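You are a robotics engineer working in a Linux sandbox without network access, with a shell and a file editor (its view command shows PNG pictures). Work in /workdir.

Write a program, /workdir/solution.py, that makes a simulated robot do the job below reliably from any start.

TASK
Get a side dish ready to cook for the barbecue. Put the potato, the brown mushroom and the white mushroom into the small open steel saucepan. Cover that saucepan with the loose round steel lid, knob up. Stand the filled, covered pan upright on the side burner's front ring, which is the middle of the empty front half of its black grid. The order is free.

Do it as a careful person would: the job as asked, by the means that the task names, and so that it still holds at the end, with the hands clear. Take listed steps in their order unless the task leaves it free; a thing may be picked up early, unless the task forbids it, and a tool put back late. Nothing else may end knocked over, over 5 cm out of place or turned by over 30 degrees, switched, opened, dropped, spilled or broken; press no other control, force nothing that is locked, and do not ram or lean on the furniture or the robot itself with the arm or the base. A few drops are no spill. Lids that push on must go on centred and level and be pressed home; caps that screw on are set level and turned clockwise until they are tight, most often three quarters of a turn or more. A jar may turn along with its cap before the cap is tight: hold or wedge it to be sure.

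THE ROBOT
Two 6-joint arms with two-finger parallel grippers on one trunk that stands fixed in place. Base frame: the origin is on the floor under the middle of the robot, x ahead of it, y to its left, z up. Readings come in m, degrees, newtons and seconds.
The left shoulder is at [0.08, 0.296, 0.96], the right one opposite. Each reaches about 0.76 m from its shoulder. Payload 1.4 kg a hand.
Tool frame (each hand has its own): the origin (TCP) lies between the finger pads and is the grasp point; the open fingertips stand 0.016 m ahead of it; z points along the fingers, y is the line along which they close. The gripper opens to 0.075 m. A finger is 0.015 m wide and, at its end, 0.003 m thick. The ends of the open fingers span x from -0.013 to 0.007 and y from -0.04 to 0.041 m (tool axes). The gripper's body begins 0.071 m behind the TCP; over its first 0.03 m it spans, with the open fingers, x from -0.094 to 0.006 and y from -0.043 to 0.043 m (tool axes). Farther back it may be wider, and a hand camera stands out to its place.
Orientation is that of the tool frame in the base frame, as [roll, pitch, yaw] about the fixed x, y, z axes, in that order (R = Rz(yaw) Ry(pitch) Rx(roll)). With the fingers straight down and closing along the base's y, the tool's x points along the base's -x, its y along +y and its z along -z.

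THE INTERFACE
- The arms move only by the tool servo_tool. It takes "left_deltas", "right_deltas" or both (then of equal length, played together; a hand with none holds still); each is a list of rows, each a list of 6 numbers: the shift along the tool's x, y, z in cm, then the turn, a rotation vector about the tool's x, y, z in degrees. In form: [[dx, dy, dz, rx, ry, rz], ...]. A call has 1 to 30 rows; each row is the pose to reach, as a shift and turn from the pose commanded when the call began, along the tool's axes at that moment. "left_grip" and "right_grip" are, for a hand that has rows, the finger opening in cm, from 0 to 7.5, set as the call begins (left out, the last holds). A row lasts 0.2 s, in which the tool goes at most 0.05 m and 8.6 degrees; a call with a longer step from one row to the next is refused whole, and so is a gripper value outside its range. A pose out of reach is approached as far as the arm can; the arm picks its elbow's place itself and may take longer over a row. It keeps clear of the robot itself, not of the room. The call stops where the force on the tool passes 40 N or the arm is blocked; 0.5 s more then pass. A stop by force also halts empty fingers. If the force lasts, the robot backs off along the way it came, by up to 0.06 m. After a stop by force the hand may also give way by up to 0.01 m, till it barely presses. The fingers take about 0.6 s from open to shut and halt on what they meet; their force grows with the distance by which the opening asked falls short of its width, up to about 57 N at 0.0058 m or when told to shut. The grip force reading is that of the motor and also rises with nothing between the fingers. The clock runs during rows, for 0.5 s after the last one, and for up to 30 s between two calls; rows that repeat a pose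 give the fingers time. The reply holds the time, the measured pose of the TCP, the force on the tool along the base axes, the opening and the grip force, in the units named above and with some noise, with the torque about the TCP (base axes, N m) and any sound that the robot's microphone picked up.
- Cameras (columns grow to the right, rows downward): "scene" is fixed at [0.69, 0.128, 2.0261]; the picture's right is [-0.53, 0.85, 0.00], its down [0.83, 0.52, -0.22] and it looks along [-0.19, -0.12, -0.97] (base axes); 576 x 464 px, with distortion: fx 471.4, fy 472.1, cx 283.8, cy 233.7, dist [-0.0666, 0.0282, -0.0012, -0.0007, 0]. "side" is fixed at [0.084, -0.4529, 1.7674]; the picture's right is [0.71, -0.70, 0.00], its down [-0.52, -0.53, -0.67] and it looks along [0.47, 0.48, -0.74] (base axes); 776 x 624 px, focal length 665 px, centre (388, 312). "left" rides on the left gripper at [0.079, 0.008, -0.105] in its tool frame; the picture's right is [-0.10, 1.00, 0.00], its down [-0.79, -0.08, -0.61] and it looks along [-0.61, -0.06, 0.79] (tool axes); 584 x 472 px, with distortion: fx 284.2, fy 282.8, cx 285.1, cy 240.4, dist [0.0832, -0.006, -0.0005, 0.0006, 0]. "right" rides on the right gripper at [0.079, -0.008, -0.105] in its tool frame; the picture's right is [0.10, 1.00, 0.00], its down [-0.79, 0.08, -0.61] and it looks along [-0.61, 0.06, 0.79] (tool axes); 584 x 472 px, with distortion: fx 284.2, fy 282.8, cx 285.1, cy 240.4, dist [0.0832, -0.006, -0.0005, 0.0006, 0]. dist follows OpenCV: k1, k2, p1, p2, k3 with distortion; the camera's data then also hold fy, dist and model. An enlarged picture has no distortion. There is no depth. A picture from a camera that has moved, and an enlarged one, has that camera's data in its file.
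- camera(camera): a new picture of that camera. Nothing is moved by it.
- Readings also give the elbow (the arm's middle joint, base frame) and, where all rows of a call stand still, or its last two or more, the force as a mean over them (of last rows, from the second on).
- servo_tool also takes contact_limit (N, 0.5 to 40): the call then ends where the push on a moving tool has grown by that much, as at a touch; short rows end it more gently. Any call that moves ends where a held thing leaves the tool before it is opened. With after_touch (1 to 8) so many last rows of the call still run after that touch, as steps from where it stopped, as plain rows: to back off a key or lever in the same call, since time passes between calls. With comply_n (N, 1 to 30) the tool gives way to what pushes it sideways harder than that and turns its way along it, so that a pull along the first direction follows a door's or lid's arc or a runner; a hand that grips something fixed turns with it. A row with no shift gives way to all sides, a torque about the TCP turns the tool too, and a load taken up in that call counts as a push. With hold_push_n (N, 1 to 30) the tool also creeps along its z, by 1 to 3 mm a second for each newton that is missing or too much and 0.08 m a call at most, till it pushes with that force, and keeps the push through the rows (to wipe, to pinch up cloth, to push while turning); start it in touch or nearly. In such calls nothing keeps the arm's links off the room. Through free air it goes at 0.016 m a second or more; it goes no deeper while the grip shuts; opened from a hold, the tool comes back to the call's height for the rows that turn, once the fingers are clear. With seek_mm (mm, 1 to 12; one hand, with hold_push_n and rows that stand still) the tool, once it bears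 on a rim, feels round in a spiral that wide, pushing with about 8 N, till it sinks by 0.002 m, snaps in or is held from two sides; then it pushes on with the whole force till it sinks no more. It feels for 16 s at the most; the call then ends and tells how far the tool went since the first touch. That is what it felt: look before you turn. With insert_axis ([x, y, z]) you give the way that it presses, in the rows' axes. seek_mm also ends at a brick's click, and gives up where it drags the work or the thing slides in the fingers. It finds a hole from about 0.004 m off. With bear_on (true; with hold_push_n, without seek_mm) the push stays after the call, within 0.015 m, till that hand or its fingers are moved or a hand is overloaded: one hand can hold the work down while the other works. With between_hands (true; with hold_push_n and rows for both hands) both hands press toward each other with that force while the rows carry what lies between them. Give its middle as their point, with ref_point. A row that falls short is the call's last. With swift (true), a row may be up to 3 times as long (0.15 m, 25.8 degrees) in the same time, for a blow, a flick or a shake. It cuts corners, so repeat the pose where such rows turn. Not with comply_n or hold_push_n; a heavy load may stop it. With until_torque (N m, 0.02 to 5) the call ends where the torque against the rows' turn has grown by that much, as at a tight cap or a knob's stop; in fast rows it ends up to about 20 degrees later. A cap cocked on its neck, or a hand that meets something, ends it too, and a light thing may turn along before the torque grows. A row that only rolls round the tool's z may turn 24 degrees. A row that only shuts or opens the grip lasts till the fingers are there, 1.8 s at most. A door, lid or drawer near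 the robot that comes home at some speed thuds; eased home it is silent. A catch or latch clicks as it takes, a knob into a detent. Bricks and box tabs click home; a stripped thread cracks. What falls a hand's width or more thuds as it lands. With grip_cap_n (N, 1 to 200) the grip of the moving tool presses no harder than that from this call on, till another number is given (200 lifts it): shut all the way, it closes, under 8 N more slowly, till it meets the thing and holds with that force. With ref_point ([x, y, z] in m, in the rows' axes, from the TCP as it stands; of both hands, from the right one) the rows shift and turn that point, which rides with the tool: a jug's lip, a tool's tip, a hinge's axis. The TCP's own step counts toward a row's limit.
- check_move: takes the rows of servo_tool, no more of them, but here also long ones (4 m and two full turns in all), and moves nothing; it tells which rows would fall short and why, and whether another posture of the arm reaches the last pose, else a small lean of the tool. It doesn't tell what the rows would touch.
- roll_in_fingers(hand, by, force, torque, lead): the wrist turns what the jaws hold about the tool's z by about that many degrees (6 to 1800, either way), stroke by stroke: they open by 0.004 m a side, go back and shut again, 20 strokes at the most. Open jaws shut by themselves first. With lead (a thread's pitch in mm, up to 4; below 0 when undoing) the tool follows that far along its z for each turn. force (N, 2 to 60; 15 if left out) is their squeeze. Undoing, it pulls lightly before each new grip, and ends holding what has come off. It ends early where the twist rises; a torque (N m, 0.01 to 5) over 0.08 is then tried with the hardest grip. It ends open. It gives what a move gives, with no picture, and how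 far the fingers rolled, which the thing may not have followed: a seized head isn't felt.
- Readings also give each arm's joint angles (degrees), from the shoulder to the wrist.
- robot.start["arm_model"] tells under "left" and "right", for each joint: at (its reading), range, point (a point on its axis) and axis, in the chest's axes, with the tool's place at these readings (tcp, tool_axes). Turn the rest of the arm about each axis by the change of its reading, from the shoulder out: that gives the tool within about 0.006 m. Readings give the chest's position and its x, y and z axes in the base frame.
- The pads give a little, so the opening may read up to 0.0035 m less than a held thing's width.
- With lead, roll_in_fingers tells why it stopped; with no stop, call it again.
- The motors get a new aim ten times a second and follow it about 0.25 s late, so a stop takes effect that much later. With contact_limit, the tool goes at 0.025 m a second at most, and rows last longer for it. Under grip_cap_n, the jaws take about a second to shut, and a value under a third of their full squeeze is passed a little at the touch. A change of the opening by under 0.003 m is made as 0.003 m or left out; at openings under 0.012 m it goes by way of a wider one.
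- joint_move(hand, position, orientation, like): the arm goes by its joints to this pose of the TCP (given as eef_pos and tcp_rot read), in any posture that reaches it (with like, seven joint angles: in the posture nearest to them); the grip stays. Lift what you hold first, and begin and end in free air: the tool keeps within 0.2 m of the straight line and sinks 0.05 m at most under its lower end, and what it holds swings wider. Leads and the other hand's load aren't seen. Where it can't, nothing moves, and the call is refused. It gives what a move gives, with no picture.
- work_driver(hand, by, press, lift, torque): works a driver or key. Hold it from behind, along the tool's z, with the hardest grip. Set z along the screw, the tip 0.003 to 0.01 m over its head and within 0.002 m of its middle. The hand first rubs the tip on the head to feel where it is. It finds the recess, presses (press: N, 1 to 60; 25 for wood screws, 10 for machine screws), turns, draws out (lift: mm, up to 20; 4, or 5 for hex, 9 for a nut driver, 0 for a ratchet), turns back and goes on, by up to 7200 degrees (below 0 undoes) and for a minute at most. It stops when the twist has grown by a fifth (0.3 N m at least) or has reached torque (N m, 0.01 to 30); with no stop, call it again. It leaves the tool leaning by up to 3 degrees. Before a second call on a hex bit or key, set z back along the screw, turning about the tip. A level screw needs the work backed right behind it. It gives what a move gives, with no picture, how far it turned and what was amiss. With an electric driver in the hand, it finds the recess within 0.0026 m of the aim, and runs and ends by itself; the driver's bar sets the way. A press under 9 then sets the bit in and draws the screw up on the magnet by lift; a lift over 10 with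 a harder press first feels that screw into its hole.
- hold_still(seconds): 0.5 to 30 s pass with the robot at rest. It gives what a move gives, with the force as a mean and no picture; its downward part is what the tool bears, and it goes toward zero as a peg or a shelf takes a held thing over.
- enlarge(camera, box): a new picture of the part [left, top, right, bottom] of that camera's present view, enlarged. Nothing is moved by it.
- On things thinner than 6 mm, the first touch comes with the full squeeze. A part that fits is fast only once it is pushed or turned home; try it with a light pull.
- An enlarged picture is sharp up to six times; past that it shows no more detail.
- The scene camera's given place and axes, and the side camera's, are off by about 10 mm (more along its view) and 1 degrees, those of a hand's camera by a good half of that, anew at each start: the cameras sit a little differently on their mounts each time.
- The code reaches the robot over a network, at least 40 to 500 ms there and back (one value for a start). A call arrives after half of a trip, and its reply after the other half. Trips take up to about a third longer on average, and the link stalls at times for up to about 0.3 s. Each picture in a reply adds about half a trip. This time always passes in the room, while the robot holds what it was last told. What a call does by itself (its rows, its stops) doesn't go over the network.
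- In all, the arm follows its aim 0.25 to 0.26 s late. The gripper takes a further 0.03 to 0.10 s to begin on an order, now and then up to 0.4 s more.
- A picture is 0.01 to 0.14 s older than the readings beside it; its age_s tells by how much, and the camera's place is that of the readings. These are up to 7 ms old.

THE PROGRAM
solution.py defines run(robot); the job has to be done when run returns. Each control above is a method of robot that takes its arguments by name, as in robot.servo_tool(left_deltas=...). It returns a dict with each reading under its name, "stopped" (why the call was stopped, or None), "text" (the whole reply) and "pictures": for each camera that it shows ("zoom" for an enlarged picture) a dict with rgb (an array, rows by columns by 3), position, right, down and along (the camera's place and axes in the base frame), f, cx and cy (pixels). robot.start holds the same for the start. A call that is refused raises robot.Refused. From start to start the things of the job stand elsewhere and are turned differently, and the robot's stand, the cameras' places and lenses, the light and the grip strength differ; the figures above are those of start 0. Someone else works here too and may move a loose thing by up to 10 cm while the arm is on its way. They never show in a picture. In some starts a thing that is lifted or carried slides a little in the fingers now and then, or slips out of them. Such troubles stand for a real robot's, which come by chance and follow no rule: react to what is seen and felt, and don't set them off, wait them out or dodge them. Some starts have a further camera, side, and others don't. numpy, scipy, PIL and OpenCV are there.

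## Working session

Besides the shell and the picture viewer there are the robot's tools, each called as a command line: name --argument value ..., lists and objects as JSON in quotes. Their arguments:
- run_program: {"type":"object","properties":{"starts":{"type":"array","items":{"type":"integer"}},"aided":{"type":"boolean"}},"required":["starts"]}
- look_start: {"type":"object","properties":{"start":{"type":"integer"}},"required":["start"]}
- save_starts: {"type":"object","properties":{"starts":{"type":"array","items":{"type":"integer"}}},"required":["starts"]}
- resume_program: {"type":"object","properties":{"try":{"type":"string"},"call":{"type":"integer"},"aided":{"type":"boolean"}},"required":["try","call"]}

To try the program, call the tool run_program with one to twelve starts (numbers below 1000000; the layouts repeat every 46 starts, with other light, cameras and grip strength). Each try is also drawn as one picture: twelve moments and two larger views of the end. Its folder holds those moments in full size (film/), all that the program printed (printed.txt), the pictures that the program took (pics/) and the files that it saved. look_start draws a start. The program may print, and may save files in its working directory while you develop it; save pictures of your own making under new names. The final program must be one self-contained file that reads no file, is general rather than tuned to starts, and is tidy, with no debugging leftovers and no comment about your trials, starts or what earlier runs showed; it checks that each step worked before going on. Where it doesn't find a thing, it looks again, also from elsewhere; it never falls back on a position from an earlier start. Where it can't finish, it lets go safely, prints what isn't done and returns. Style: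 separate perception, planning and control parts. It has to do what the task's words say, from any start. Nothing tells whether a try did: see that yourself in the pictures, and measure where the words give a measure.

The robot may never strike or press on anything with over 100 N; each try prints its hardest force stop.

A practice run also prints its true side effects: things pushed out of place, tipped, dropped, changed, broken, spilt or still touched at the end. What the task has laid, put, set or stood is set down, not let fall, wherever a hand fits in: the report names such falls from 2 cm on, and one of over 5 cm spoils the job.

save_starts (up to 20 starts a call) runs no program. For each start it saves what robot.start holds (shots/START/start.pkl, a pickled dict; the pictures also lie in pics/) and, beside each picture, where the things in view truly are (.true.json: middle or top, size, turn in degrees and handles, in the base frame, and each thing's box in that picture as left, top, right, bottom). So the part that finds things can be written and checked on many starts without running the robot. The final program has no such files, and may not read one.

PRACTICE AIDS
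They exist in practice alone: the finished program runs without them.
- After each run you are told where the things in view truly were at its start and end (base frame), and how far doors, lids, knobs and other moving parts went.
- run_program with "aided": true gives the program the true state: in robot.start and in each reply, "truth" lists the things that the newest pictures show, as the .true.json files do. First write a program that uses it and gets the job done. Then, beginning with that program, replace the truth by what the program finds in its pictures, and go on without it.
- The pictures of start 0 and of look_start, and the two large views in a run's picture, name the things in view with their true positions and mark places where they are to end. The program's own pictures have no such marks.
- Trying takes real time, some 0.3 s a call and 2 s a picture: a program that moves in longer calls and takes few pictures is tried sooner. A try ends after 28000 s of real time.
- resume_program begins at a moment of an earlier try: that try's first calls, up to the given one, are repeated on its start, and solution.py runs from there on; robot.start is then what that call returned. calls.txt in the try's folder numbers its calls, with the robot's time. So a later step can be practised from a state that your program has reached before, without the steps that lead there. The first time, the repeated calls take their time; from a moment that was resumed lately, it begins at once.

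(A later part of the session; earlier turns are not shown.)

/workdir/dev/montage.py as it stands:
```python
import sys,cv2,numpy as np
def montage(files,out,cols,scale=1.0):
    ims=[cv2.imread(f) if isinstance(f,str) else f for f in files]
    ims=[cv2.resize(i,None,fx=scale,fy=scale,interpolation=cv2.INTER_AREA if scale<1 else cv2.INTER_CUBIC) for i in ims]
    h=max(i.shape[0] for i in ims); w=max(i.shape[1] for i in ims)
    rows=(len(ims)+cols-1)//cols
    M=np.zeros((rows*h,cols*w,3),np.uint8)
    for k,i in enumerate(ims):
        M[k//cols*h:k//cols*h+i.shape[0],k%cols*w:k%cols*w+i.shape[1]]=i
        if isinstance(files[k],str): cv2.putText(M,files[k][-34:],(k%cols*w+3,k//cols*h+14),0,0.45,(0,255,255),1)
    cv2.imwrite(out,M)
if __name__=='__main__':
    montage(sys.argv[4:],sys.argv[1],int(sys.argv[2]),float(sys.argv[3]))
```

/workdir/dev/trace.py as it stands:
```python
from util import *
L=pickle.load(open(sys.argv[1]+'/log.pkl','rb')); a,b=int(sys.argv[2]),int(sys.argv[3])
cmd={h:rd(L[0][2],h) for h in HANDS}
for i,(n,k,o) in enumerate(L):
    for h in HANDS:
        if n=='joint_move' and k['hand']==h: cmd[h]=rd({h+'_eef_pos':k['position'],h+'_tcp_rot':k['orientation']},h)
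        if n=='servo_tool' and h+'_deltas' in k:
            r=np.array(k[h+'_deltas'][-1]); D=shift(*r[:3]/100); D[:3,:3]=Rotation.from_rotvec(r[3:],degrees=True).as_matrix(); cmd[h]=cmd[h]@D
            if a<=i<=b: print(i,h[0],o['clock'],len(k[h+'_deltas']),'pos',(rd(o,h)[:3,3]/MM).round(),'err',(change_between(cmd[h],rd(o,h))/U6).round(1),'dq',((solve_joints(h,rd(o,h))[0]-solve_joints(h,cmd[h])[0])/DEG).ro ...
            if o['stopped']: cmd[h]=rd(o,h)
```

```bash
cd /workdir; cat src/f_control.py src/g_job.py; cat dev/wrap.py
```

```text
# ----------------------------------------------------------------------------------------------
# Control: an arm that follows poses, allowing for its joint errors, friction and sag
# ----------------------------------------------------------------------------------------------

class Arm:
    """Joints are as read; with offsets added they are the true ones, and bias is what the command adds."""
    USUAL_OFFSETS = np.array([0, 1.0, -0.5, 1.0, 0, 0]) * DEG
    MOST_ROWS = 30

    def __init__(self, robot, hand):
        self.robot, self.hand = robot, hand
        self.offsets, self.bias = self.USUAL_OFFSETS, np.zeros(6)
        self.load = self.grip = None
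        self.weight, self.weight_point = 0.0, np.zeros(3)
        self.note(robot.start)
        self.command = self.joints

    def note(self, reply):
        self.reading = shift(*reply[f"{self.hand}_eef_pos"])
        self.reading[:3, :3] = Rotation.from_euler("xyz", reply[f"{self.hand}_tcp_rot"], degrees=True).as_matrix()
        self.joints = solve_joints(self.hand, self.reading)[0]
        self.opening = reply[f"{self.hand}_gripper_width"]

    @property
    def pose(self):
        return forward(self.hand, self.joints + self.offsets)

    def commands_for(self, poses):
        joints = solve_joints(self.hand, poses)[0] - self.offsets
        commands = joints - sag(self.hand, joints, self.weight_point, self.weight) + self.bias
        return np.clip(commands, JOINT_LOW + 1.5 * DEG, JOINT_HIGH - 1.5 * DEG)

    def send(self, commands, opening=None, **options):
        """One call that runs through joint commands."""
        relative = inverse(forward(self.hand, self.command)) @ forward(self.hand, commands)
        turns = Rotation.from_matrix(relative[:, :3, :3]).as_rotvec(degrees=True)
        options[f"{self.hand}_deltas"] = np.column_stack([100 * relative[:, :3, 3], turns]).tolist()
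        if opening is not None:
            options[f"{self.hand}_grip"] = float(np.clip(100 * opening, 0, 7.5))
        reply = self.robot.servo_tool(**options)
        self.note(reply)
        if reply["stopped"] or "out of reach" in reply["text"]:
            self.command = self.joints
            raise Trouble(f"the {self.hand} arm was stopped")
        self.command = commands[-1]

    def follow(self, poses, speed=0.15, at_once=False):
        """Moves smoothly through true poses at up to that speed, or at once: in a single call."""
        way = np.vstack([np.linspace(self.command, self.commands_for(poses[0]), 8), self.commands_for(poses[1:])])
        frames = forward(self.hand, way)
        steps = np.array([change_between(*pair) for pair in zip(frames, frames[1:])])
        rows = np.r_[0, np.cumsum(np.maximum(norm(steps[:, :3]), 0.25 * norm(steps[:, 3:])) / (0.2 * speed) + 1e-6)]
        calls = 1 if at_once else int(np.ceil(rows[-1] / 22))
        count = min(int(np.ceil(1.25 * rows[-1] / calls)) + 2, self.MOST_ROWS)
        paces = np.minimum(np.minimum(np.arange(count), np.arange(count)[::-1]) + 0.7, 0.2 * count + 1)
        for call in range(calls):
            stops = (call + np.cumsum(paces) / paces.sum()) / calls * rows[-1]
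            self.send(resampled(way, np.interp(stops, rows, np.arange(len(way)))))

    def move(self, pose, speed=0.06):
        self.follow(between(self.pose, pose, np.linspace(0, 1, 12)), speed)

    def settle(self, pose, tolerance=2 * MM, tries=3):
        """Adds to the command until the hand rests at the pose."""
        for _ in range(tries):
            error = change_between(self.pose, pose)
            if max(norm(error[:3]), 0.1 * norm(error[3:])) < tolerance:
                break
            missing = solve_joints(self.hand, pose)[0] - self.joints - self.offsets
            self.bias = self.bias + self.command + 0.8 * missing - self.commands_for(pose)
            self.send(np.linspace(self.command, self.commands_for(pose), 4)[1:])

    def set_fingers(self, opening, force=200.0):
        self.send(np.array([self.command] * 2), opening, grip_cap_n=force)

    def anchor(self):
        """Makes the robot's commanded pose equal to the one kept here."""
        pose = forward(self.hand, self.command)
        angles = Rotation.from_matrix(pose[:3, :3]).as_euler("xyz", degrees=True)
        self.note(self.robot.joint_move(hand=self.hand, position=pose[:3, 3].tolist(), orientation=angles.tolist()))


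class Worker:
    """One hand at work: it takes things up and sets them down, guided by the cameras."""
    LOOKOUT = np.array([0, -20, 90, 82, 0, 0]) * DEG
    WORST_COST = 150

    def __init__(self, world, hand):
        self.world, self.hand, self.arm = world, hand, world.arms[hand]
        self.way_out, self.opening, self.swing = None, Gripper.WIDE, 0.0

    def wake(self):
        """Brings the hand up to its lookout and calibrates its camera."""
        arm, world = self.arm, self.world
        world.calibrate_mount(self.hand, world.robot.start["pictures"][self.hand])
        if arm.pose[2, 3] < 0.97:
            arm.move(drawn_back(self.hand, arm.pose, 0.02, 0.985 - arm.pose[2, 3]), 0.12)
        self.park()
        world.calibrate_mount(self.hand, world.robot.camera(camera=self.hand)["pictures"][self.hand])

    def way(self, start, end):
        arm, world = self.arm, self.world
        load = world.things.get(arm.load)
        return plan_way(self.hand, start, end, round(arm.opening, 2), world.standing(), load, arm.grip)[1]

    def park(self, swing=0.0):
        self.arm.bias, self.way_out = np.zeros(6), None
        self.arm.follow(self.way(self.arm.pose, forward(self.hand, self.LOOKOUT + [swing, 0, 0, 0, 0, 0])), 0.2)
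        self.arm.anchor()

    def step_aside(self, angle):
        """Swings the arm outward about its base, so that it hides other things and sees other things."""
        arm, swing = self.arm, angle if self.hand == "left" else -angle
        if not arm.load:
            self.park(swing)
        elif arm.load != "saucepan":
            base = shift(*ARM_BASE[self.hand])
            high = lifted(self.hand, arm.pose, 0.01, max(COUNTER + 0.19 - arm.pose[2, 3], 0))
            arm.move(high)
            arm.follow(base @ turn("z", np.linspace(0, swing, 12)) @ inverse(base) @ high, 0.1)

    def watch(self, name, overhead=False):
        seen = [self.world.look_at(name, camera) for camera in [self.hand] + ["scene"] * overhead]
        if not all(seen):
            raise Trouble(f"the {name} is not where it was")

    def revise(self, family, row):
        cost, row = replan(family, row)
        if cost > self.WORST_COST:
            raise Trouble("the planned move is no longer possible")
        return row

    def go(self, pose, speed=0.05):
        self.arm.move(pose, speed)
        self.arm.settle(pose)

    def holds(self, name):
        return 0.68 < self.arm.opening / self.world[name].width < 1.25

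    def take_up(self, transfer, row):
        """Grips the thing and returns the row of its placement."""
        arm, name = self.arm, transfer.pick.name

        def stage(fraction):
            grasp, stand_off = transfer.pick.poses(transfer.split(row)[0][None])
            return between(stand_off[0], grasp[0], [fraction])[0]

        self.opening = transfer.pick.opening
        arm.set_fingers(self.opening)
        way = self.way(arm.pose, stage(0))
        arm.follow(way[:max(np.argmax(norm(way[:, :3, 3] - way[-1, :3, 3]) < 0.08), 2)])
        self.watch(name, overhead=True)
        row = self.revise(transfer, row)
        arm.follow(self.way(arm.pose, stage(0)), 0.1)
        arm.settle(stage(0))
        self.watch(name, overhead=True)
        row = self.revise(transfer, row)
        self.way_out = stage(0)
        for fraction in (0.5, 1):
            self.go(stage(fraction))
            self.watch(name)
        arm.settle(stage(1))
        self.grip(name)
        return transfer.split(row)[1]

    def grip(self, name):
        arm, world = self.arm, self.world
        arm.set_fingers(0, world[name].squeeze)
        if not self.holds(name):
            raise Trouble(f"the fingers did not close on the {name}")
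        if name == "saucepan":
            world.pack()
        arm.grip, arm.load = inverse(arm.pose) @ world[name].pose, name
        world.belief.reset(name, spread(3, 3, 3, 3))
        world.look_at(name, self.hand)

    def carry_to(self, place, row):
        """Lifts the thing and takes it to the entry of its place; a heavy one without a halt."""
        arm, thing = self.arm, self.world[self.arm.load]
        cost, row = plan(place) if row is None else replan(place, row)
        if cost > 4:
            cost, row = min((cost, row), plan(place), key=lambda option: option[0])
        heavy = thing.weight > 5
        clear = lifted(self.hand, arm.pose, 0.005, 0.065 if heavy else 0.035)
        way = np.vstack([between(arm.pose, clear, np.linspace(0, 0.9, 8)), self.way(clear, place.poses(row[None])[1][0])])
        arm.weight, arm.weight_point = thing.weight, carry(arm.grip, thing.weight_point[None])[0]
        self.way_out = None
        arm.follow(way, 0.1, at_once=heavy)
        return row

    def set_down(self, place, row):
        arm, world, name = self.arm, self.world, self.arm.load

        def stage(fraction):
            release, entry = place.poses(row[None])
            return between(entry[0], release[0], [fraction])[0]

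        for fraction in (0, 0.5, 0.85, 1):
            if not self.holds(name):
                raise Trouble(f"the {name} has slipped out")
            self.watch(place.base, overhead=fraction == 0 or place.base == "side burner")
            if fraction < 1:
                row = self.revise(place, row)
                self.way_out = stage(0)
                self.go(stage(fraction))
        goal, self.way_out = stage(1), place.exits(stage(1), stage(0))
        if place.rest_level(world[name].pose) < (goal @ arm.grip)[2, 3] - 4 * MM:
            self.go(goal, 0.03)
        else:
            arm.weight = 0.0
            arm.move(raised(goal, -6 * MM), 0.02)
        self.opening = max(place.opening, arm.opening + place.LOOSENING)
        self.let_go(place.rest_level(world[name].pose))
        arm.move(self.way_out)

    def let_go(self, level):
        """Opens the fingers; the thing is expected at that level under them."""
        arm, world = self.arm, self.world
        thing = world[arm.load].tumbled()
        arm.load, arm.weight = None, 0.0
        world.put(thing.resting(*thing.position[:2], heading(thing.pose), level - thing.rest_height), thing.unrest)
        world.unpack()
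        arm.set_fingers(self.opening)

    def recover(self):
        """After trouble: finds out whether the hand still holds its thing, and backs away."""
        arm, world = self.arm, self.world
        if arm.load:
            thing = world[arm.load]
            arm.set_fingers(0, thing.squeeze)
            if not self.holds(thing.name):
                self.let_go(world["side burner"].floor_under(thing.position) + thing.rest_height)
        else:
            arm.set_fingers(self.opening)
        way_out, self.way_out = self.way_out, None
        if way_out is not None:
            arm.move(way_out)
        if not arm.load:
            self.park()


# ----------------------------------------------------------------------------------------------
# The job
# ----------------------------------------------------------------------------------------------

class Job:
    MOST_STEPS, GOOD_COST = 12, 4

    def __init__(self, robot):
        self.world = World(robot, {hand: Arm(robot, hand) for hand in HANDS})
        self.workers = {hand: Worker(self.world, hand) for hand in HANDS}

    def survey(self):
        """Finds all things; where one is not found, the arms step aside and the hands' cameras help."""
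        world, fresh = self.world, bool(self.world.unknown())
        for thing in world.standing("side burner"):
            world.belief.loosen(thing.name, spread(2, 0, 0, 2))
        for angle in np.array([0, 25, -20]) * DEG:
            for worker in self.workers.values():
                if angle:
                    worker.step_aside(angle)
            world.search(world.take("scene"), "scene")
            if world.knows("saucepan"):
                world.check_contents()
            for hand in HANDS:
                if angle and world.unknown():
                    world.search(world.take(hand), hand)
            if not world.unknown():
                break
        else:
            raise RuntimeError(f"not found: {world.unknown()}")
        for hand in HANDS * fresh:
            world.look_at("saucepan", hand)

    def open_steps(self):
        """The things of which one has to be moved next, each with the kind of its place."""
        world, pan = self.world, self.world["saucepan"]
        held = [arm.load for arm in world.arms.values()]
        inside = [thing.name for thing in world.contents()]
        if "saucepan" in held:
            return [("saucepan", OnRing)]
        if "potato" not in inside:
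            return [("potato", PotatoIntoPan)]
        outside = [name for name in ("brown mushroom", "white mushroom") if name not in inside]
        if outside:
            return [(name, MushroomIntoPan) for name in outside]
        if norm(world["lid"].position - pan.position - Pan.HEIGHT * UP) > 8 * MM:
            return [("lid", OnPan)]
        if norm(pan.position - world["side burner"].ring) > 20 * MM:
            return [("saucepan", OnRing)]
        return []

    def best_transfer(self, steps):
        options = []
        for name, place_kind in steps:
            for hand in sorted(HANDS, key=lambda hand: norm(self.world[name].position - ARM_BASE[hand])):
                if norm(self.world[name].position - ARM_BASE[hand]) < 0.8 and all(o[0] > self.GOOD_COST for o in options):
                    transfer = Transfer(self.world, hand, name, place_kind)
                    options.append((*plan(transfer), transfer))
        return min(options, key=lambda option: option[0])

    def run(self):
        for worker in self.workers.values():
            worker.wake()
        for _ in range(self.MOST_STEPS):
            self.survey()
            steps = self.open_steps()
            if not steps:
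                return
            worker = next((worker for worker in self.workers.values() if worker.arm.load), None)
            try:
                if worker:
                    place, row = dict(steps)[worker.arm.load](self.world, worker.hand, worker.arm.load), None
                else:
                    cost, row, transfer = self.best_transfer(steps)
                    worker, place = self.workers[transfer.pick.hand], transfer.place
                    row = worker.take_up(transfer, row)
                worker.set_down(place, worker.carry_to(place, row))
                worker.park()
            except Trouble as trouble:
                print(trouble)
                worker.recover()


def run(robot):
    Job(robot).run()
"""Logging wrapper for development runs: details go to dbg.txt, fit overlays to look_NNN.jpg."""
import sys,pickle,traceback,time; sys.path.insert(0,'/workdir/dev')
import sol
from util import *
DBG=[None]
def dbg(*a):
    if DBG[0] is None: DBG[0]=open('dbg.txt','w')
    print(len(SPY[0].log)-1,*a,file=DBG[0],flush=True)
def say(*a): dbg(*a); print(len(SPY[0].log)-1,*a)
class Spy:
    def __init__(s,robot): s.r=robot; s.start=robot.start; s.Refused=robot.Refused; s.log=[('start',{},robot.start)]; s.truth={}; s.last=dict(robot.start); s.keep(robot.start)
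    def keep(s,o):
        if o.get('truth'): s.truth=o['truth']
    def __getattr__(s,name):
        def call(**k):
            o=getattr(s.r,name)(**k); s.log.append((name,k,o)); s.last.update(o); s.keep(o)
            if o.get('stopped'): say('STOP',o['stopped'][:110])
            if name=='servo_tool' and 'out of reach' in o['text']: say('REACH',o['text'][o['text'].find('out of reach')-20:][:150])
            for key in o:
                if 'sound' in key or 'heard' in key: say('SOUND',key,o[key])
            return o
        return call
SPY=[None]; LAST=[None]; STATES={}
_search=sol.OutlineFit.search
def search(self,*a,**k):
    r=_search(self,*a,**k); LAST[0]=(self,r); return r
sol.OutlineFit.search=search
def overlay(f,r):
    im=(255*(f.picture.rgb[...,::-1]/255.)**.8).astype(np.uint8).copy(); im[f.picture.hidden>0]=(im[f.picture.hidden>0]*.7+[50,0,0]).astype(np.uint8)
    im=dots(f.picture,f.linearise(f.mean)[0],col=(0,0,255),im=im)
    return dots(f.picture,f.linearise(r.parameters)[0],im=im)
def patch(cls,name):
    def deco(f):
        old=getattr(cls,name); setattr(cls,name,lambda *a,**k:f(old,*a,**k))
    return deco
SH={'side burner':'G','saucepan':'S','lid':'L','potato':'P','brown mushroom':'B','white mushroom':'W'}
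ints=lambda v:','.join('%d'%x for x in np.round(v))
COUNT={}
@patch(sol.World,'match')
def _(old,self,picture,camera,names,*a,**k):
    ref=lambda:self.arms[camera].pose if camera!='scene' else self.eye(camera)
    before={n:inverse(ref())@self[n].pose for n in names}; R=ref()[:3,:3]
    out=old(self,picture,camera,names,*a,**k); f,r=LAST[0]; n=len(SPY[0].log)-1; COUNT[n]=COUNT.get(n,-1)+1
    im=overlay(f,r); cv2.imwrite('look_%03d%s.jpg'%(n,' abcdefghijklmnop'[COUNT[n]].strip()),im if camera=='scene' else im[::-1,::-1])
    dbg('  look',camera[0],' '.join('%s%d/%d(%s)'%(SH[m],s*100,c,ints(R@((inverse(ref())@self[m].pose)[:3,3]-before[m][:3,3])/MM)) for m,s,c in zip(names,r.support,r.seen) if c>5),'ABSENT %s'%out if out else '')
    return out
@patch(sol.World,'take')
def _(old,self,*a,**k):
    p=old(self,*a,**k); STATES[len(SPY[0].log)-1]=freeze(self); return p
def freeze(W):
    return dict(things={n:t.pose for n,t in W.things.items()},tumbled=[n for n,t in W.things.items() if isinstance(t,TumbledMushroom)],riders=[(r.name,r.pose) for r in W.riders],cov=W.belief.covariance.copy(),scene=W.scene.pose,mounts=dict(W.mounts),last=dict(W.last_joints),
                arms={h:{k:v for k,v in vars(a).items() if k!='robot'} for h,a in W.arms.items()})
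BASE=make_things(); BALLS={n:t.tumbled() for n,t in BASE.items()}
def thaw(W,S):
    for n,p in S['things'].items():
        if n in S.get('tumbled',[]): W.things[n]=BALLS[n].at(p)
        else: W.things[n]=BASE[n].at(p)
    W.riders=[W.things[n].at(p) for n,p in S['riders']]; W.things['saucepan'].lid=next((r for r in W.riders if r.name=='lid'),None)
    W.belief.covariance=S['cov'].copy(); W.scene.pose=S['scene']; W.mounts=dict(S['mounts']); W.last_joints=dict(S['last'])
    for h,a in W.arms.items(): vars(a).update(S['arms'][h])
def truth_line(W):
    T=SPY[0].truth; out=[]
    if not T: return ''
    pan=[t for t in T if t['name']=='small saucepan']
    if not pan: return ''
    y=pan[0]['yaw']*DEG; c=np.array(pan[0]['centre'])-.093*np.array([np.cos(y),np.sin(y),0]); c[2]=pan[0]['foot_top_z'][0]
    for t in T:
        if t['name'] in('potato','mushroom','small saucepan lid'): out.append('%s %s top%d t%d'%({'potato':'P','mushroom':'M'}.get(t['name'],'L'),ints((t['centre']-c)/MM),round((t['foot_top_z'][1]-c[2])/MM),t['tilt']))
        if t['name']=='front ring': out.append('ring %s'%ints((t['top']-c)/MM))
    return 'pan %s y%d | '%(ints(c/MM),pan[0]['yaw'])+' | '.join(out)
@patch(sol.Job,'survey')
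def _(old,self):
    old(self); W=self.world; pan=W['saucepan']
    dbg('SURVEY est  pan %s y%d | '%(ints(pan.position/MM),heading(pan.pose)/DEG)+' | '.join('%s %s'%(SH[n],ints((W[n].position-pan.position)/MM)) for n in W.things if n not in('saucepan','side burner') and W.knows(n)),'| ring',ints((W['side burner'].ring-pan.position)/MM))
    dbg('SURVEY true',truth_line(W))
@patch(sol.Worker,'recover')
def _(old,self):
    say('RECOVER',sys.exc_info()[1]); old(self)
@patch(sol,'fit_place')
def _(old,pic,thing,*a,**k):
    out=old(pic,thing,*a,**k); dbg('   cand',SH[thing.name],'%.2f'%out[0],ints(out[1].position/MM),'y%d'%(heading(out[1].pose)/DEG)); return out
@patch(sol.Job,'best_transfer')
def _(old,self,*a):
    cost,row,t=out=old(self,*a); say('PLAN',t.pick.hand[0],SH[t.pick.name],type(t.place).__name__,'%.0f'%cost); dbg('  row',ints(row[:3]/DEG),ints(row[3:5]/MM),row[5:].round(3)); return out
@patch(sol,'replan')
def _(old,f,row):
    out=old(f,row); dbg('  replan %.1f'%out[0]); return out
@patch(sol,'plan_way')
def _(old,*a,**k):
    out=old(*a,**k); dbg('  way %.1f'%out[0]); return out
@patch(sol.Arm,'set_fingers')
def _(old,self,*a,**k):
    old(self,*a,**k); dbg('  fingers',a,'->',self.opening)
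@patch(sol.Arm,'settle')
def _(old,self,pose,*a,**k):
    e0=change_between(self.pose,pose); old(self,pose,*a,**k); dbg('  settle',ints(e0/U6),'->',ints(change_between(self.pose,pose)/U6))
def guarded(robot,body):
    SPY[0]=spy=Spy(robot); t0=time.process_time()
    try: body(spy)
    except Exception: traceback.print_exc(file=sys.stdout)
    finally:
        print('cpu',round(time.process_time()-t0),'clock',spy.last['clock'],'calls',len(spy.log)); pickle.dump(spy.log,open('log.pkl','wb')); pickle.dump(STATES,open('states.pkl','wb'))
def snap(spy,name,cam,point,half=.16):
    pic=Picture.from_reply(spy.start['pictures'][cam]); u=pic.project(np.array([point]))[0]; h=half*pic.focal[0]/norm(point-pic.pose[:3,3])
    box=[int(max(0,u[0]-h)),int(max(0,u[1]-h)),int(min(pic.size[0],u[0]+h)),int(min(pic.size[1],u[1]+h))]
    cv2.imwrite('snap_%03d_%s.jpg'%(len(spy.log),name),spy.enlarge(camera=cam,box=box)['pictures']['zoom']['rgb'][...,::-1])
```

```bash
cd /workdir; cat solution.py; ls dev; python3 dev/trace.py runs/013_start1 245 270
```

```text
import sys; sys.path.insert(0,'/workdir/dev')
from wrap import *
def run(robot): guarded(robot,sol.run)
__pycache__
build.py
cal10.pkl
chain.py
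det0.py
det1.py
det2.py
det3.py
det4.py
det5.py
det6.py
err1.py
err2.py
fing0.py
fing1.py
fit0.py
fit1.py
kin0.py
lib.py
lidfit.py
meas1.py
meas2.py
montage.py
neg.py
ortho.py
panfit.py
pl0.py
pl1.py
pl2.py
pl3.py
replay.py
sol.py
stiff.py
table.py
trace.py
util.py
wrap.py
245 l 464.9 6 pos [ 617.  216. 1097.] err [ 15.5  -7.  -55.5   8.2  17.3  -3.5] dq [-0.1  3.4  3.7  7.2 -3.4  4.8] F [-8.5, 4.6, -10.5] [0.23, 1.09, 0.12] 0.016 
246 l 466.4 3 pos [ 626.  212. 1078.] err [ 15.5  -8.5 -56.7   8.2  17.3  -3.5] dq [-0.2  4.2  2.3  7.5 -3.2  5.2] F [-12.1, 6.3, -10.9] [0.22, 1.02, 0.13] 0.016 
247 l 467.9 3 pos [ 627.  213. 1077.] err [ 15.7  -8.8 -54.4   8.   17.   -3.7] dq [-0.2  4.2  1.9  7.4 -3.4  5.4] F [8.9, -7.1, -6.6] [0.34, 1.17, 0.17] 0.016 
248 l 469.4 3 pos [ 627.  214. 1071.] err [ 15.3  -8.9 -57.6   8.2  17.6  -3.9] dq [-0.2  4.2  2.3  7.7 -3.5  5.3] F [2.6, -4.0, -7.7] [0.36, 1.18, 0.11] 0.016 
251 l 473.0 5 pos [ 636.  216. 1059.] err [ 13.3  -7.6 -59.3   7.8  17.7  -4.1] dq [-0.2  3.7  3.   8.5 -3.8  4.2] F [-10.1, 5.4, -10.1] [0.27, 1.05, 0.14] 0.016 
252 l 474.6 3 pos [ 638.  216. 1060.] err [ 15.2  -7.3 -60.3   7.7  17.7  -4.3] dq [-0.1  3.9  2.7  8.7 -4.1  4.1] F [2.2, -3.0, -8.7] [0.28, 1.2, 0.11] 0.016 
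253 l 476.1 3 pos [ 638.  216. 1059.] err [ 16.2  -7.  -61.6   7.6  17.8  -4.5] dq [-0.   3.9  2.8  9.  -4.5  3.8] F [-3.0, 0.1, -7.7] [0.27, 1.09, 0.09] 0.016 
254 l 477.5 3 pos [ 639.  214. 1061.] err [ 18.8  -8.  -60.8   8.   17.5  -4.9] dq [-0.   3.9  3.8  5.3 -4.7  6.4] F [8.4, -5.4, -6.1] [0.17, 1.25, -0.05] 0.016 
257 l 484.4 20 pos [ 642.  214. 1052.] err [  7.   -3.1 -29.6   4.5   9.6  -2.1] dq [-0.   2.2  1.   4.1 -1.9  3.4] F [-0.7, 0.3, -3.7] [0.03, 0.7, -0.01] 0.0158 
258 l 489.2 20 pos [ 642.  214. 1048.] err [-3.3 -1.3 14.3  2.9  2.8  0.2] dq [-0.3 -1.2  0.4 -0.3  1.   5. ] F [-6.1, 1.6, 3.3] [0.01, 0.61, -0.14] 0.0157 
259 l 490.9 2 pos [ 642.  214. 1048.] err [-3.4 -1.9 14.5  3.5  3.6  0.1] dq [-0.3 -1.1  0.3  0.2  1.1  5.6] F [4.1, -2.6, -0.4] [0.03, 0.08, 0.01] 0.0308 
260 l 492.1 2 pos [ 642.  214. 1048.] err [-3.4 -1.9 14.5  3.5  3.6  0.1] dq [-0.3 -1.1  0.3  0.2  1.1  5.6] F [3.8, -2.0, 0.6] [0.06, 0.11, 0.03] 0.0308 
261 l 494.8 9 pos [ 621.  176. 1038.] err [5.2 2.9 6.3 2.  2.1 0.1] dq [ 0.5  1.2 -2.7 -0.   0.1  4.5] F [4.0, -0.4, 1.9] [-0.04, 0.06, -0.08] 0.0308 
262 l 500.2 17 pos [ 291.  308. 1102.] err [ 7.4 -3.5 25.8  3.7  2.1 -0.1] dq [ -4.8   5.7 -10.3   6.4   5.7  -1.9] F [1.9, -0.9, 1.8] [0.05, -0.03, 0.01] 0.0308 
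266 l 506.6 6 pos [ 258.  400. 1117.] err [ 0.1  0.3  0.2  0.1 -0.3 -0.1] dq [ 0.2 -0.2  0.2 -0.3 -0.2  0.2] F [0.0, -1.2, -1.4] [0.02, -0.04, 0.04] 0.0308 
268 r 510.4 6 pos [ 254. -392. 1115.] err [-0.5  0.2 -0.2 -0.1 -0.2 -0. ] dq [-0.  -0.3  0.3 -0.2  0.   0. ] F [-0.5, 2.0, -0.8] [-0.04, -0.06, -0.02] 0.0428 
```

```bash
cd /workdir; cat runs/013_start1/dbg.txt | tail -120 | cut -c1-220; nproc; free -g
```

```text
185   fingers (0.039,) -> 0.0387
185   way 0.7
187   look l S42/36(10,9,11) L38/26(8,9,11) 
188   look s S36/22(0,0,0) L86/85(0,0,0) 
188   replan 7.5
188   way 0.6
189   settle -1,-1,0,0,0,0 -> -1,-1,0,0,0,0
190   look l S29/45(0,0,0) L13/20(0,0,0) ABSENT ['saucepan', 'lid']
190   look l S57/65(3,-12,11) 
190   look l L44/21(0,0,0) ABSENT ['lid']
191   look s G66/7(0,0,0) S43/65(-4,6,0) L86/84(0,0,1) 
191   replan 7.4
194   settle 0,0,8,-1,-1,0 -> -1,0,1,0,0,0
195   look l S63/35(2,2,4) L41/16(1,2,7) 
198   settle 1,2,2,0,0,0 -> -1,-1,1,0,0,0
199   look l S49/33(-2,-4,1) L48/14(-2,-3,2) 
202   settle -2,-3,2,0,0,-1 -> -1,-1,2,0,0,0
203   fingers (0, 200.0) -> 0.0157
204   look l S46/47(-1,-1,-1) 
204   replan 4.5
204   way 0.9
206   look l G39/37(0,0,0) S31/52(0,0,0) ABSENT ['saucepan']
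206   look l G39/37(-3,3,-12) 
206   look l S37/66(0,0,0) ABSENT ['saucepan']
207   look s G80/92(0,0,0) S90/96(-5,-1,-6) 
207   replan 3.4
211   settle 11,-1,-36,2,5,-1 -> 0,0,3,-1,-1,0
212   look l G41/23(0,0,0) S24/40(0,0,0) ABSENT ['saucepan']
212   look l G26/41(0,0,0) ABSENT ['side burner']
212   look l S26/58(0,0,0) ABSENT ['saucepan']
212   look l G46/42(0,0,0) ABSENT ['side burner']
213   look s G76/93(0,0,0) S92/98(0,0,0) 
213 RECOVER the side burner is not where it was
214   fingers (0, 200.0) -> 0.016
216   look s G85/107(0,0,0) S82/114(0,0,1) 
217   look s G75/89(0,0,0) S92/100(0,0,-1) 
217 SURVEY est  pan 750,198,983 y170 |  | ring 31,-6,-35
217 SURVEY true pan 758,200,968 y171 | M 31,-18,40 top80 t45 | M -13,-37,39 top79 t47 | P -9,22,43 top72 t3 | L -10,-4,120 top144 t3 | ring 25,-13,-20
217   way 0.6
219   look l G42/23(0,0,0) S25/40(0,0,0) ABSENT ['saucepan']
219   look l G28/44(0,0,0) ABSENT ['side burner']
219   look l S36/40(0,0,0) ABSENT ['saucepan']
219   look l G41/42(0,0,0) ABSENT ['side burner']
220   look s G77/93(-1,-1,0) S93/99(0,1,-1) 
220 RECOVER the side burner is not where it was
221   fingers (0, 200.0) -> 0.016
222   look s G84/108(0,0,0) S78/117(0,0,1) 
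223   look s G74/89(0,0,0) S93/102(0,0,-1) 
223 SURVEY est  pan 751,196,981 y170 |  | ring 29,-6,-32
223 SURVEY true pan 760,199,967 y171 | M 31,-19,38 top78 t45 | M -14,-38,38 top77 t48 | P -9,21,42 top70 t3 | L -10,-5,119 top143 t3 | ring 23,-12,-19
223   way 0.6
225   look l G40/23(0,0,0) S17/46(0,0,0) ABSENT ['saucepan']
225   look l G30/44(0,0,0) ABSENT ['side burner']
225   look l S30/65(0,0,0) ABSENT ['saucepan']
225   look l G47/42(0,0,0) ABSENT ['side burner']
226   look s G77/93(0,0,0) S93/99(0,1,0) 
226 RECOVER the side burner is not where it was
227   fingers (0, 200.0) -> 0.016
228   look s G85/107(0,0,0) S80/117(0,0,1) 
229   look s G75/87(0,0,0) S92/102(0,0,-1) 
229 SURVEY est  pan 751,194,983 y170 |  | ring 29,-4,-34
229 SURVEY true pan 760,198,966 y171 | M 31,-19,41 top82 t44 | M -14,-38,41 top80 t47 | P -9,21,45 top74 t3 | L -10,-4,122 top147 t4 | ring 23,-11,-18
229   way 0.6
231   look l G41/23(0,0,0) S32/41(0,0,0) ABSENT ['saucepan']
231   look l G33/43(0,0,0) ABSENT ['side burner']
231   look l S30/77(0,0,0) ABSENT ['saucepan']
231   look l G40/41(0,0,0) ABSENT ['side burner']
232   look s G77/94(0,0,0) S92/98(0,1,-1) 
232 RECOVER the side burner is not where it was
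233   fingers (0, 200.0) -> 0.016
234   look s G85/108(0,0,0) S80/116(0,0,1) 
235   look s G76/88(0,0,1) S93/103(0,0,-1) 
235 SURVEY est  pan 752,195,979 y170 |  | ring 28,-5,-29
235 SURVEY true pan 760,198,965 y171 | M 31,-19,38 top79 t45 | M -13,-38,38 top77 t48 | P -8,21,42 top71 t3 | L -9,-4,119 top143 t3 | ring 23,-11,-17
235   way 0.6
237   look l G38/23(0,-3,-3) S39/40(1,-2,-5) 
238   look s G76/99(0,0,0) S93/98(0,0,0) 
238   replan 3.3
242   settle -4,-1,15,0,-2,1 -> 1,0,-4,0,0,0
243   look l G40/25(1,0,2) S44/51(1,0,-1) 
244   look s G79/92(0,0,0) S85/97(1,0,0) 
244   replan 4.1
248   settle 9,-1,-24,1,2,-1 -> 0,0,3,0,-1,0
249   look l G43/24(0,0,1) S51/49(1,0,-1) 
250   look s G79/89(0,0,0) S87/97(0,-2,-1) 
250   replan 4.5
254   settle 1,-1,2,0,0,0 -> -3,1,0,0,0,1
255   look l G30/25(0,0,0) S50/49(0,0,0) ABSENT ['side burner']
255   look l S38/46(0,0,1) 
255   look l G63/25(4,-8,-2) 
256   look s G80/90(-3,8,-1) S90/98(-1,2,-1) 
259 REACH , 1.0901]
left hand out of reach, approached as far as the arm can: row 1 (row 1: the arm is stretched; short by 0.0 m and 4.0 degrees)
right_eef_pos:
259 RECOVER the left arm was stopped
260   fingers (0.031,) -> 0.0308
261   way 0.6
264   look s G79/125(0,0,0) S26/64(0,0,0) L16/86(0,0,0) ABSENT ['saucepan', 'lid']
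264   look s G70/160(0,0,0) 
264   look s S55/104(-23,37,0) 
264   look s L82/86(-20,44,2) 
265   look s G82/92(0,0,0) S65/31(0,0,0) L79/85(0,0,0) B0/21(0,0,0) W62/26(0,0,0) ABSENT ['brown mushroom']
265   look s G82/93(0,0,0) S65/31(1,4,0) L80/85(0,1,1) W63/26(1,-4,0) 
265   look s B0/21(0,0,0) ABSENT ['brown mushroom']
265   way 0.6
267   way 0.6
270   look s G88/125(0,0,0) S75/46(0,1,0) L85/85(0,0,0) W60/26(0,0,0) 
270   look s G88/125(0,0,0) S79/46(0,1,0) L85/85(0,0,0) W56/28(0,0,0) 
271   look s G81/99(0,0,0) S77/29(0,1,0) L81/86(0,0,1) W57/28(0,0,0) 
272   look l S29/99(0,0,0) L28/87(0,0,0) W2/20(0,0,0) ABSENT ['saucepan', 'lid', 'white mushroom']
272   look l S51/136(0,0,0) ABSENT ['saucepan']
272   look l L65/90(-13,-33,-15) 
272   look l W44/48(0,0,0) ABSENT ['white mushroom']
273   way 0.6
275   way 0.6
278   look s G87/127(0,0,0) S89/40(3,3,0) L76/86(1,10,2) W46/34(-5,-8,0) 
278   look s G87/128(0,0,0) S89/40(0,0,0) L78/85(0,0,1) W45/36(0,0,0) 
279   look s G80/95(0,0,0) S74/23(0,-1,0) L88/85(-1,1,1) W50/35(0,-1,0) 
280   look l S43/60(3,-1,14) L45/30(3,1,8) 
281   look r S61/58(-4,11,12) 
2
               total        used        free      shared  buff/cache   available
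Mem:               3           0           3           0           0           3
Swap:              0           0           0
```

```bash
cd /workdir; ls runs/013_start1 | head -20; ls runs/013_start1/film; python3 dev/montage.py pics/m.jpg 3 0.9 runs/013_start1/look_249.jpg runs/013_start1/look_250.jpg runs/013_start1/look_255.jpg runs/013_start1/look_256.jpg runs/013_start1/look_264.jpg runs/013_start1/look_265.jpg; cat dev/trace.py; cat dev/replay.py; cat dev/util.py
```

```text
calls.txt
dbg.txt
film
film.png
log.pkl
look_007.jpg
look_008.jpg
look_009.jpg
look_010.jpg
look_013.jpg
look_014.jpg
look_017.jpg
look_018.jpg
look_020.jpg
look_022.jpg
look_025.jpg
look_027.jpg
look_028.jpg
look_033.jpg
look_037.jpg
00_0s.png
01_31s.png
02_70s.png
03_95s.png
04_138s.png
05_172s.png
06_255s.png
07_298s.png
08_399s.png
09_439s.png
10_512s.png
11_528s.png
from util import *
L=pickle.load(open(sys.argv[1]+'/log.pkl','rb')); a,b=int(sys.argv[2]),int(sys.argv[3])
cmd={h:rd(L[0][2],h) for h in HANDS}
for i,(n,k,o) in enumerate(L):
    for h in HANDS:
        if n=='joint_move' and k['hand']==h: cmd[h]=rd({h+'_eef_pos':k['position'],h+'_tcp_rot':k['orientation']},h)
        if n=='servo_tool' and h+'_deltas' in k:
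            r=np.array(k[h+'_deltas'][-1]); D=shift(*r[:3]/100); D[:3,:3]=Rotation.from_rotvec(r[3:],degrees=True).as_matrix(); cmd[h]=cmd[h]@D
            if a<=i<=b: print(i,h[0],o['clock'],len(k[h+'_deltas']),'pos',(rd(o,h)[:3,3]/MM).round(),'err',(change_between(cmd[h],rd(o,h))/U6).round(1),'dq',((solve_joints(h,rd(o,h))[0]-solve_joints(h,cmd[h])[0])/DEG).round(1),'F',o[h+'_ft_force'],o[h+'_wrist_torque'],o[h+'_gripper_width'],(o['stopped'] or '')[:40])
            if o['stopped']: cmd[h]=rd(o,h)
"""Offline replay of recorded looks: replay.py run [neg]"""
from wrap import *
import wrap,os
class Fake:
    def __init__(s,L): s.L=L; s.start=L[0][2]; s.i=0; s.log=L
    def camera(s,**k): return s.L[s.i][2]
    enlarge=camera
def load(run):
    L=pickle.load(open(run+'/log.pkl','rb')); ST=pickle.load(open(run+'/states.pkl','rb')); r=Fake(L); wrap.SPY[0]=r
    W=World(r,{h:Arm(r,h) for h in HANDS}); return r,W,ST
def at(r,W,ST,i):
    r.i=i; r.log=r.L[:i+1]; thaw(W,ST[i]); n,k,o=r.L[i]; cam=k['camera']
    return cam,W.take(cam,np.array([.5,0,.95]) if n=='enlarge' else None)
if __name__=='__main__':
    run=os.path.abspath(sys.argv[1]); r,W,ST=load(run); os.makedirs('/tmp/replay',exist_ok=True); os.chdir('/tmp/replay'); wrap.DBG[0]=sys.stdout
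    for i in (map(int,sys.argv[2:]) if sys.argv[2:] else ST):
        cam,pic=at(r,W,ST,i)
        if W.knows('saucepan'): W.correct(pic,cam,['side burner']*(cam!='scene')+[t.name for t in W.contents()])
import sys,pickle; sys.path.insert(0,'/workdir/dev')
from sol import *
from montage import montage
np.set_printoptions(precision=2,suppress=True,linewidth=170)
U6=np.r_[[MM]*3,[DEG]*3]
def rd(d,h):
    T=shift(*d[h+'_eef_pos']); T[:3,:3]=Rotation.from_euler('xyz',d[h+'_tcp_rot'],degrees=True).as_matrix(); return T
def true_things(T):
    W=make_things(); out={}; ms=[t for t in T if t['name']=='mushroom']
    for t in T:
        n=t['name']
        if n=='potato': out[n]=W[n].resting(*t['centre'][:2],t['yaw']*DEG)
        if n=='small saucepan lid': out['lid']=W['lid'].resting(*t['centre'][:2])
        if n=='small saucepan':
            y=t['yaw']*DEG; out['saucepan']=W['saucepan'].resting(t['centre'][0]-.093*np.cos(y),t['centre'][1]-.093*np.sin(y),y)
        if n=='front ring':
            y=(t['yaw']+90)*DEG; c=t['top']-turn('z',y)[:3,:3]@[-.1747,-.010,0]; out['side burner']=W['side burner'].resting(*c[:2],y)
    ms.sort(key=lambda t:t['centre'][0])
    for t,n in zip(ms,['brown mushroom','white mushroom']): out[n]=W[n].resting(*t['centre'][:2])
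    return out
def dots(pic,px,gamma=1.0,col=(0,255,0),im=None):
    if im is None: im=(255*(pic.rgb[...,::-1]/255.)**gamma).astype(np.uint8).copy()
    for u in px:
        if np.abs(u).max()<3000: cv2.circle(im,(int(round(u[0])),int(round(u[1]))),1,col,-1)
    return im
```

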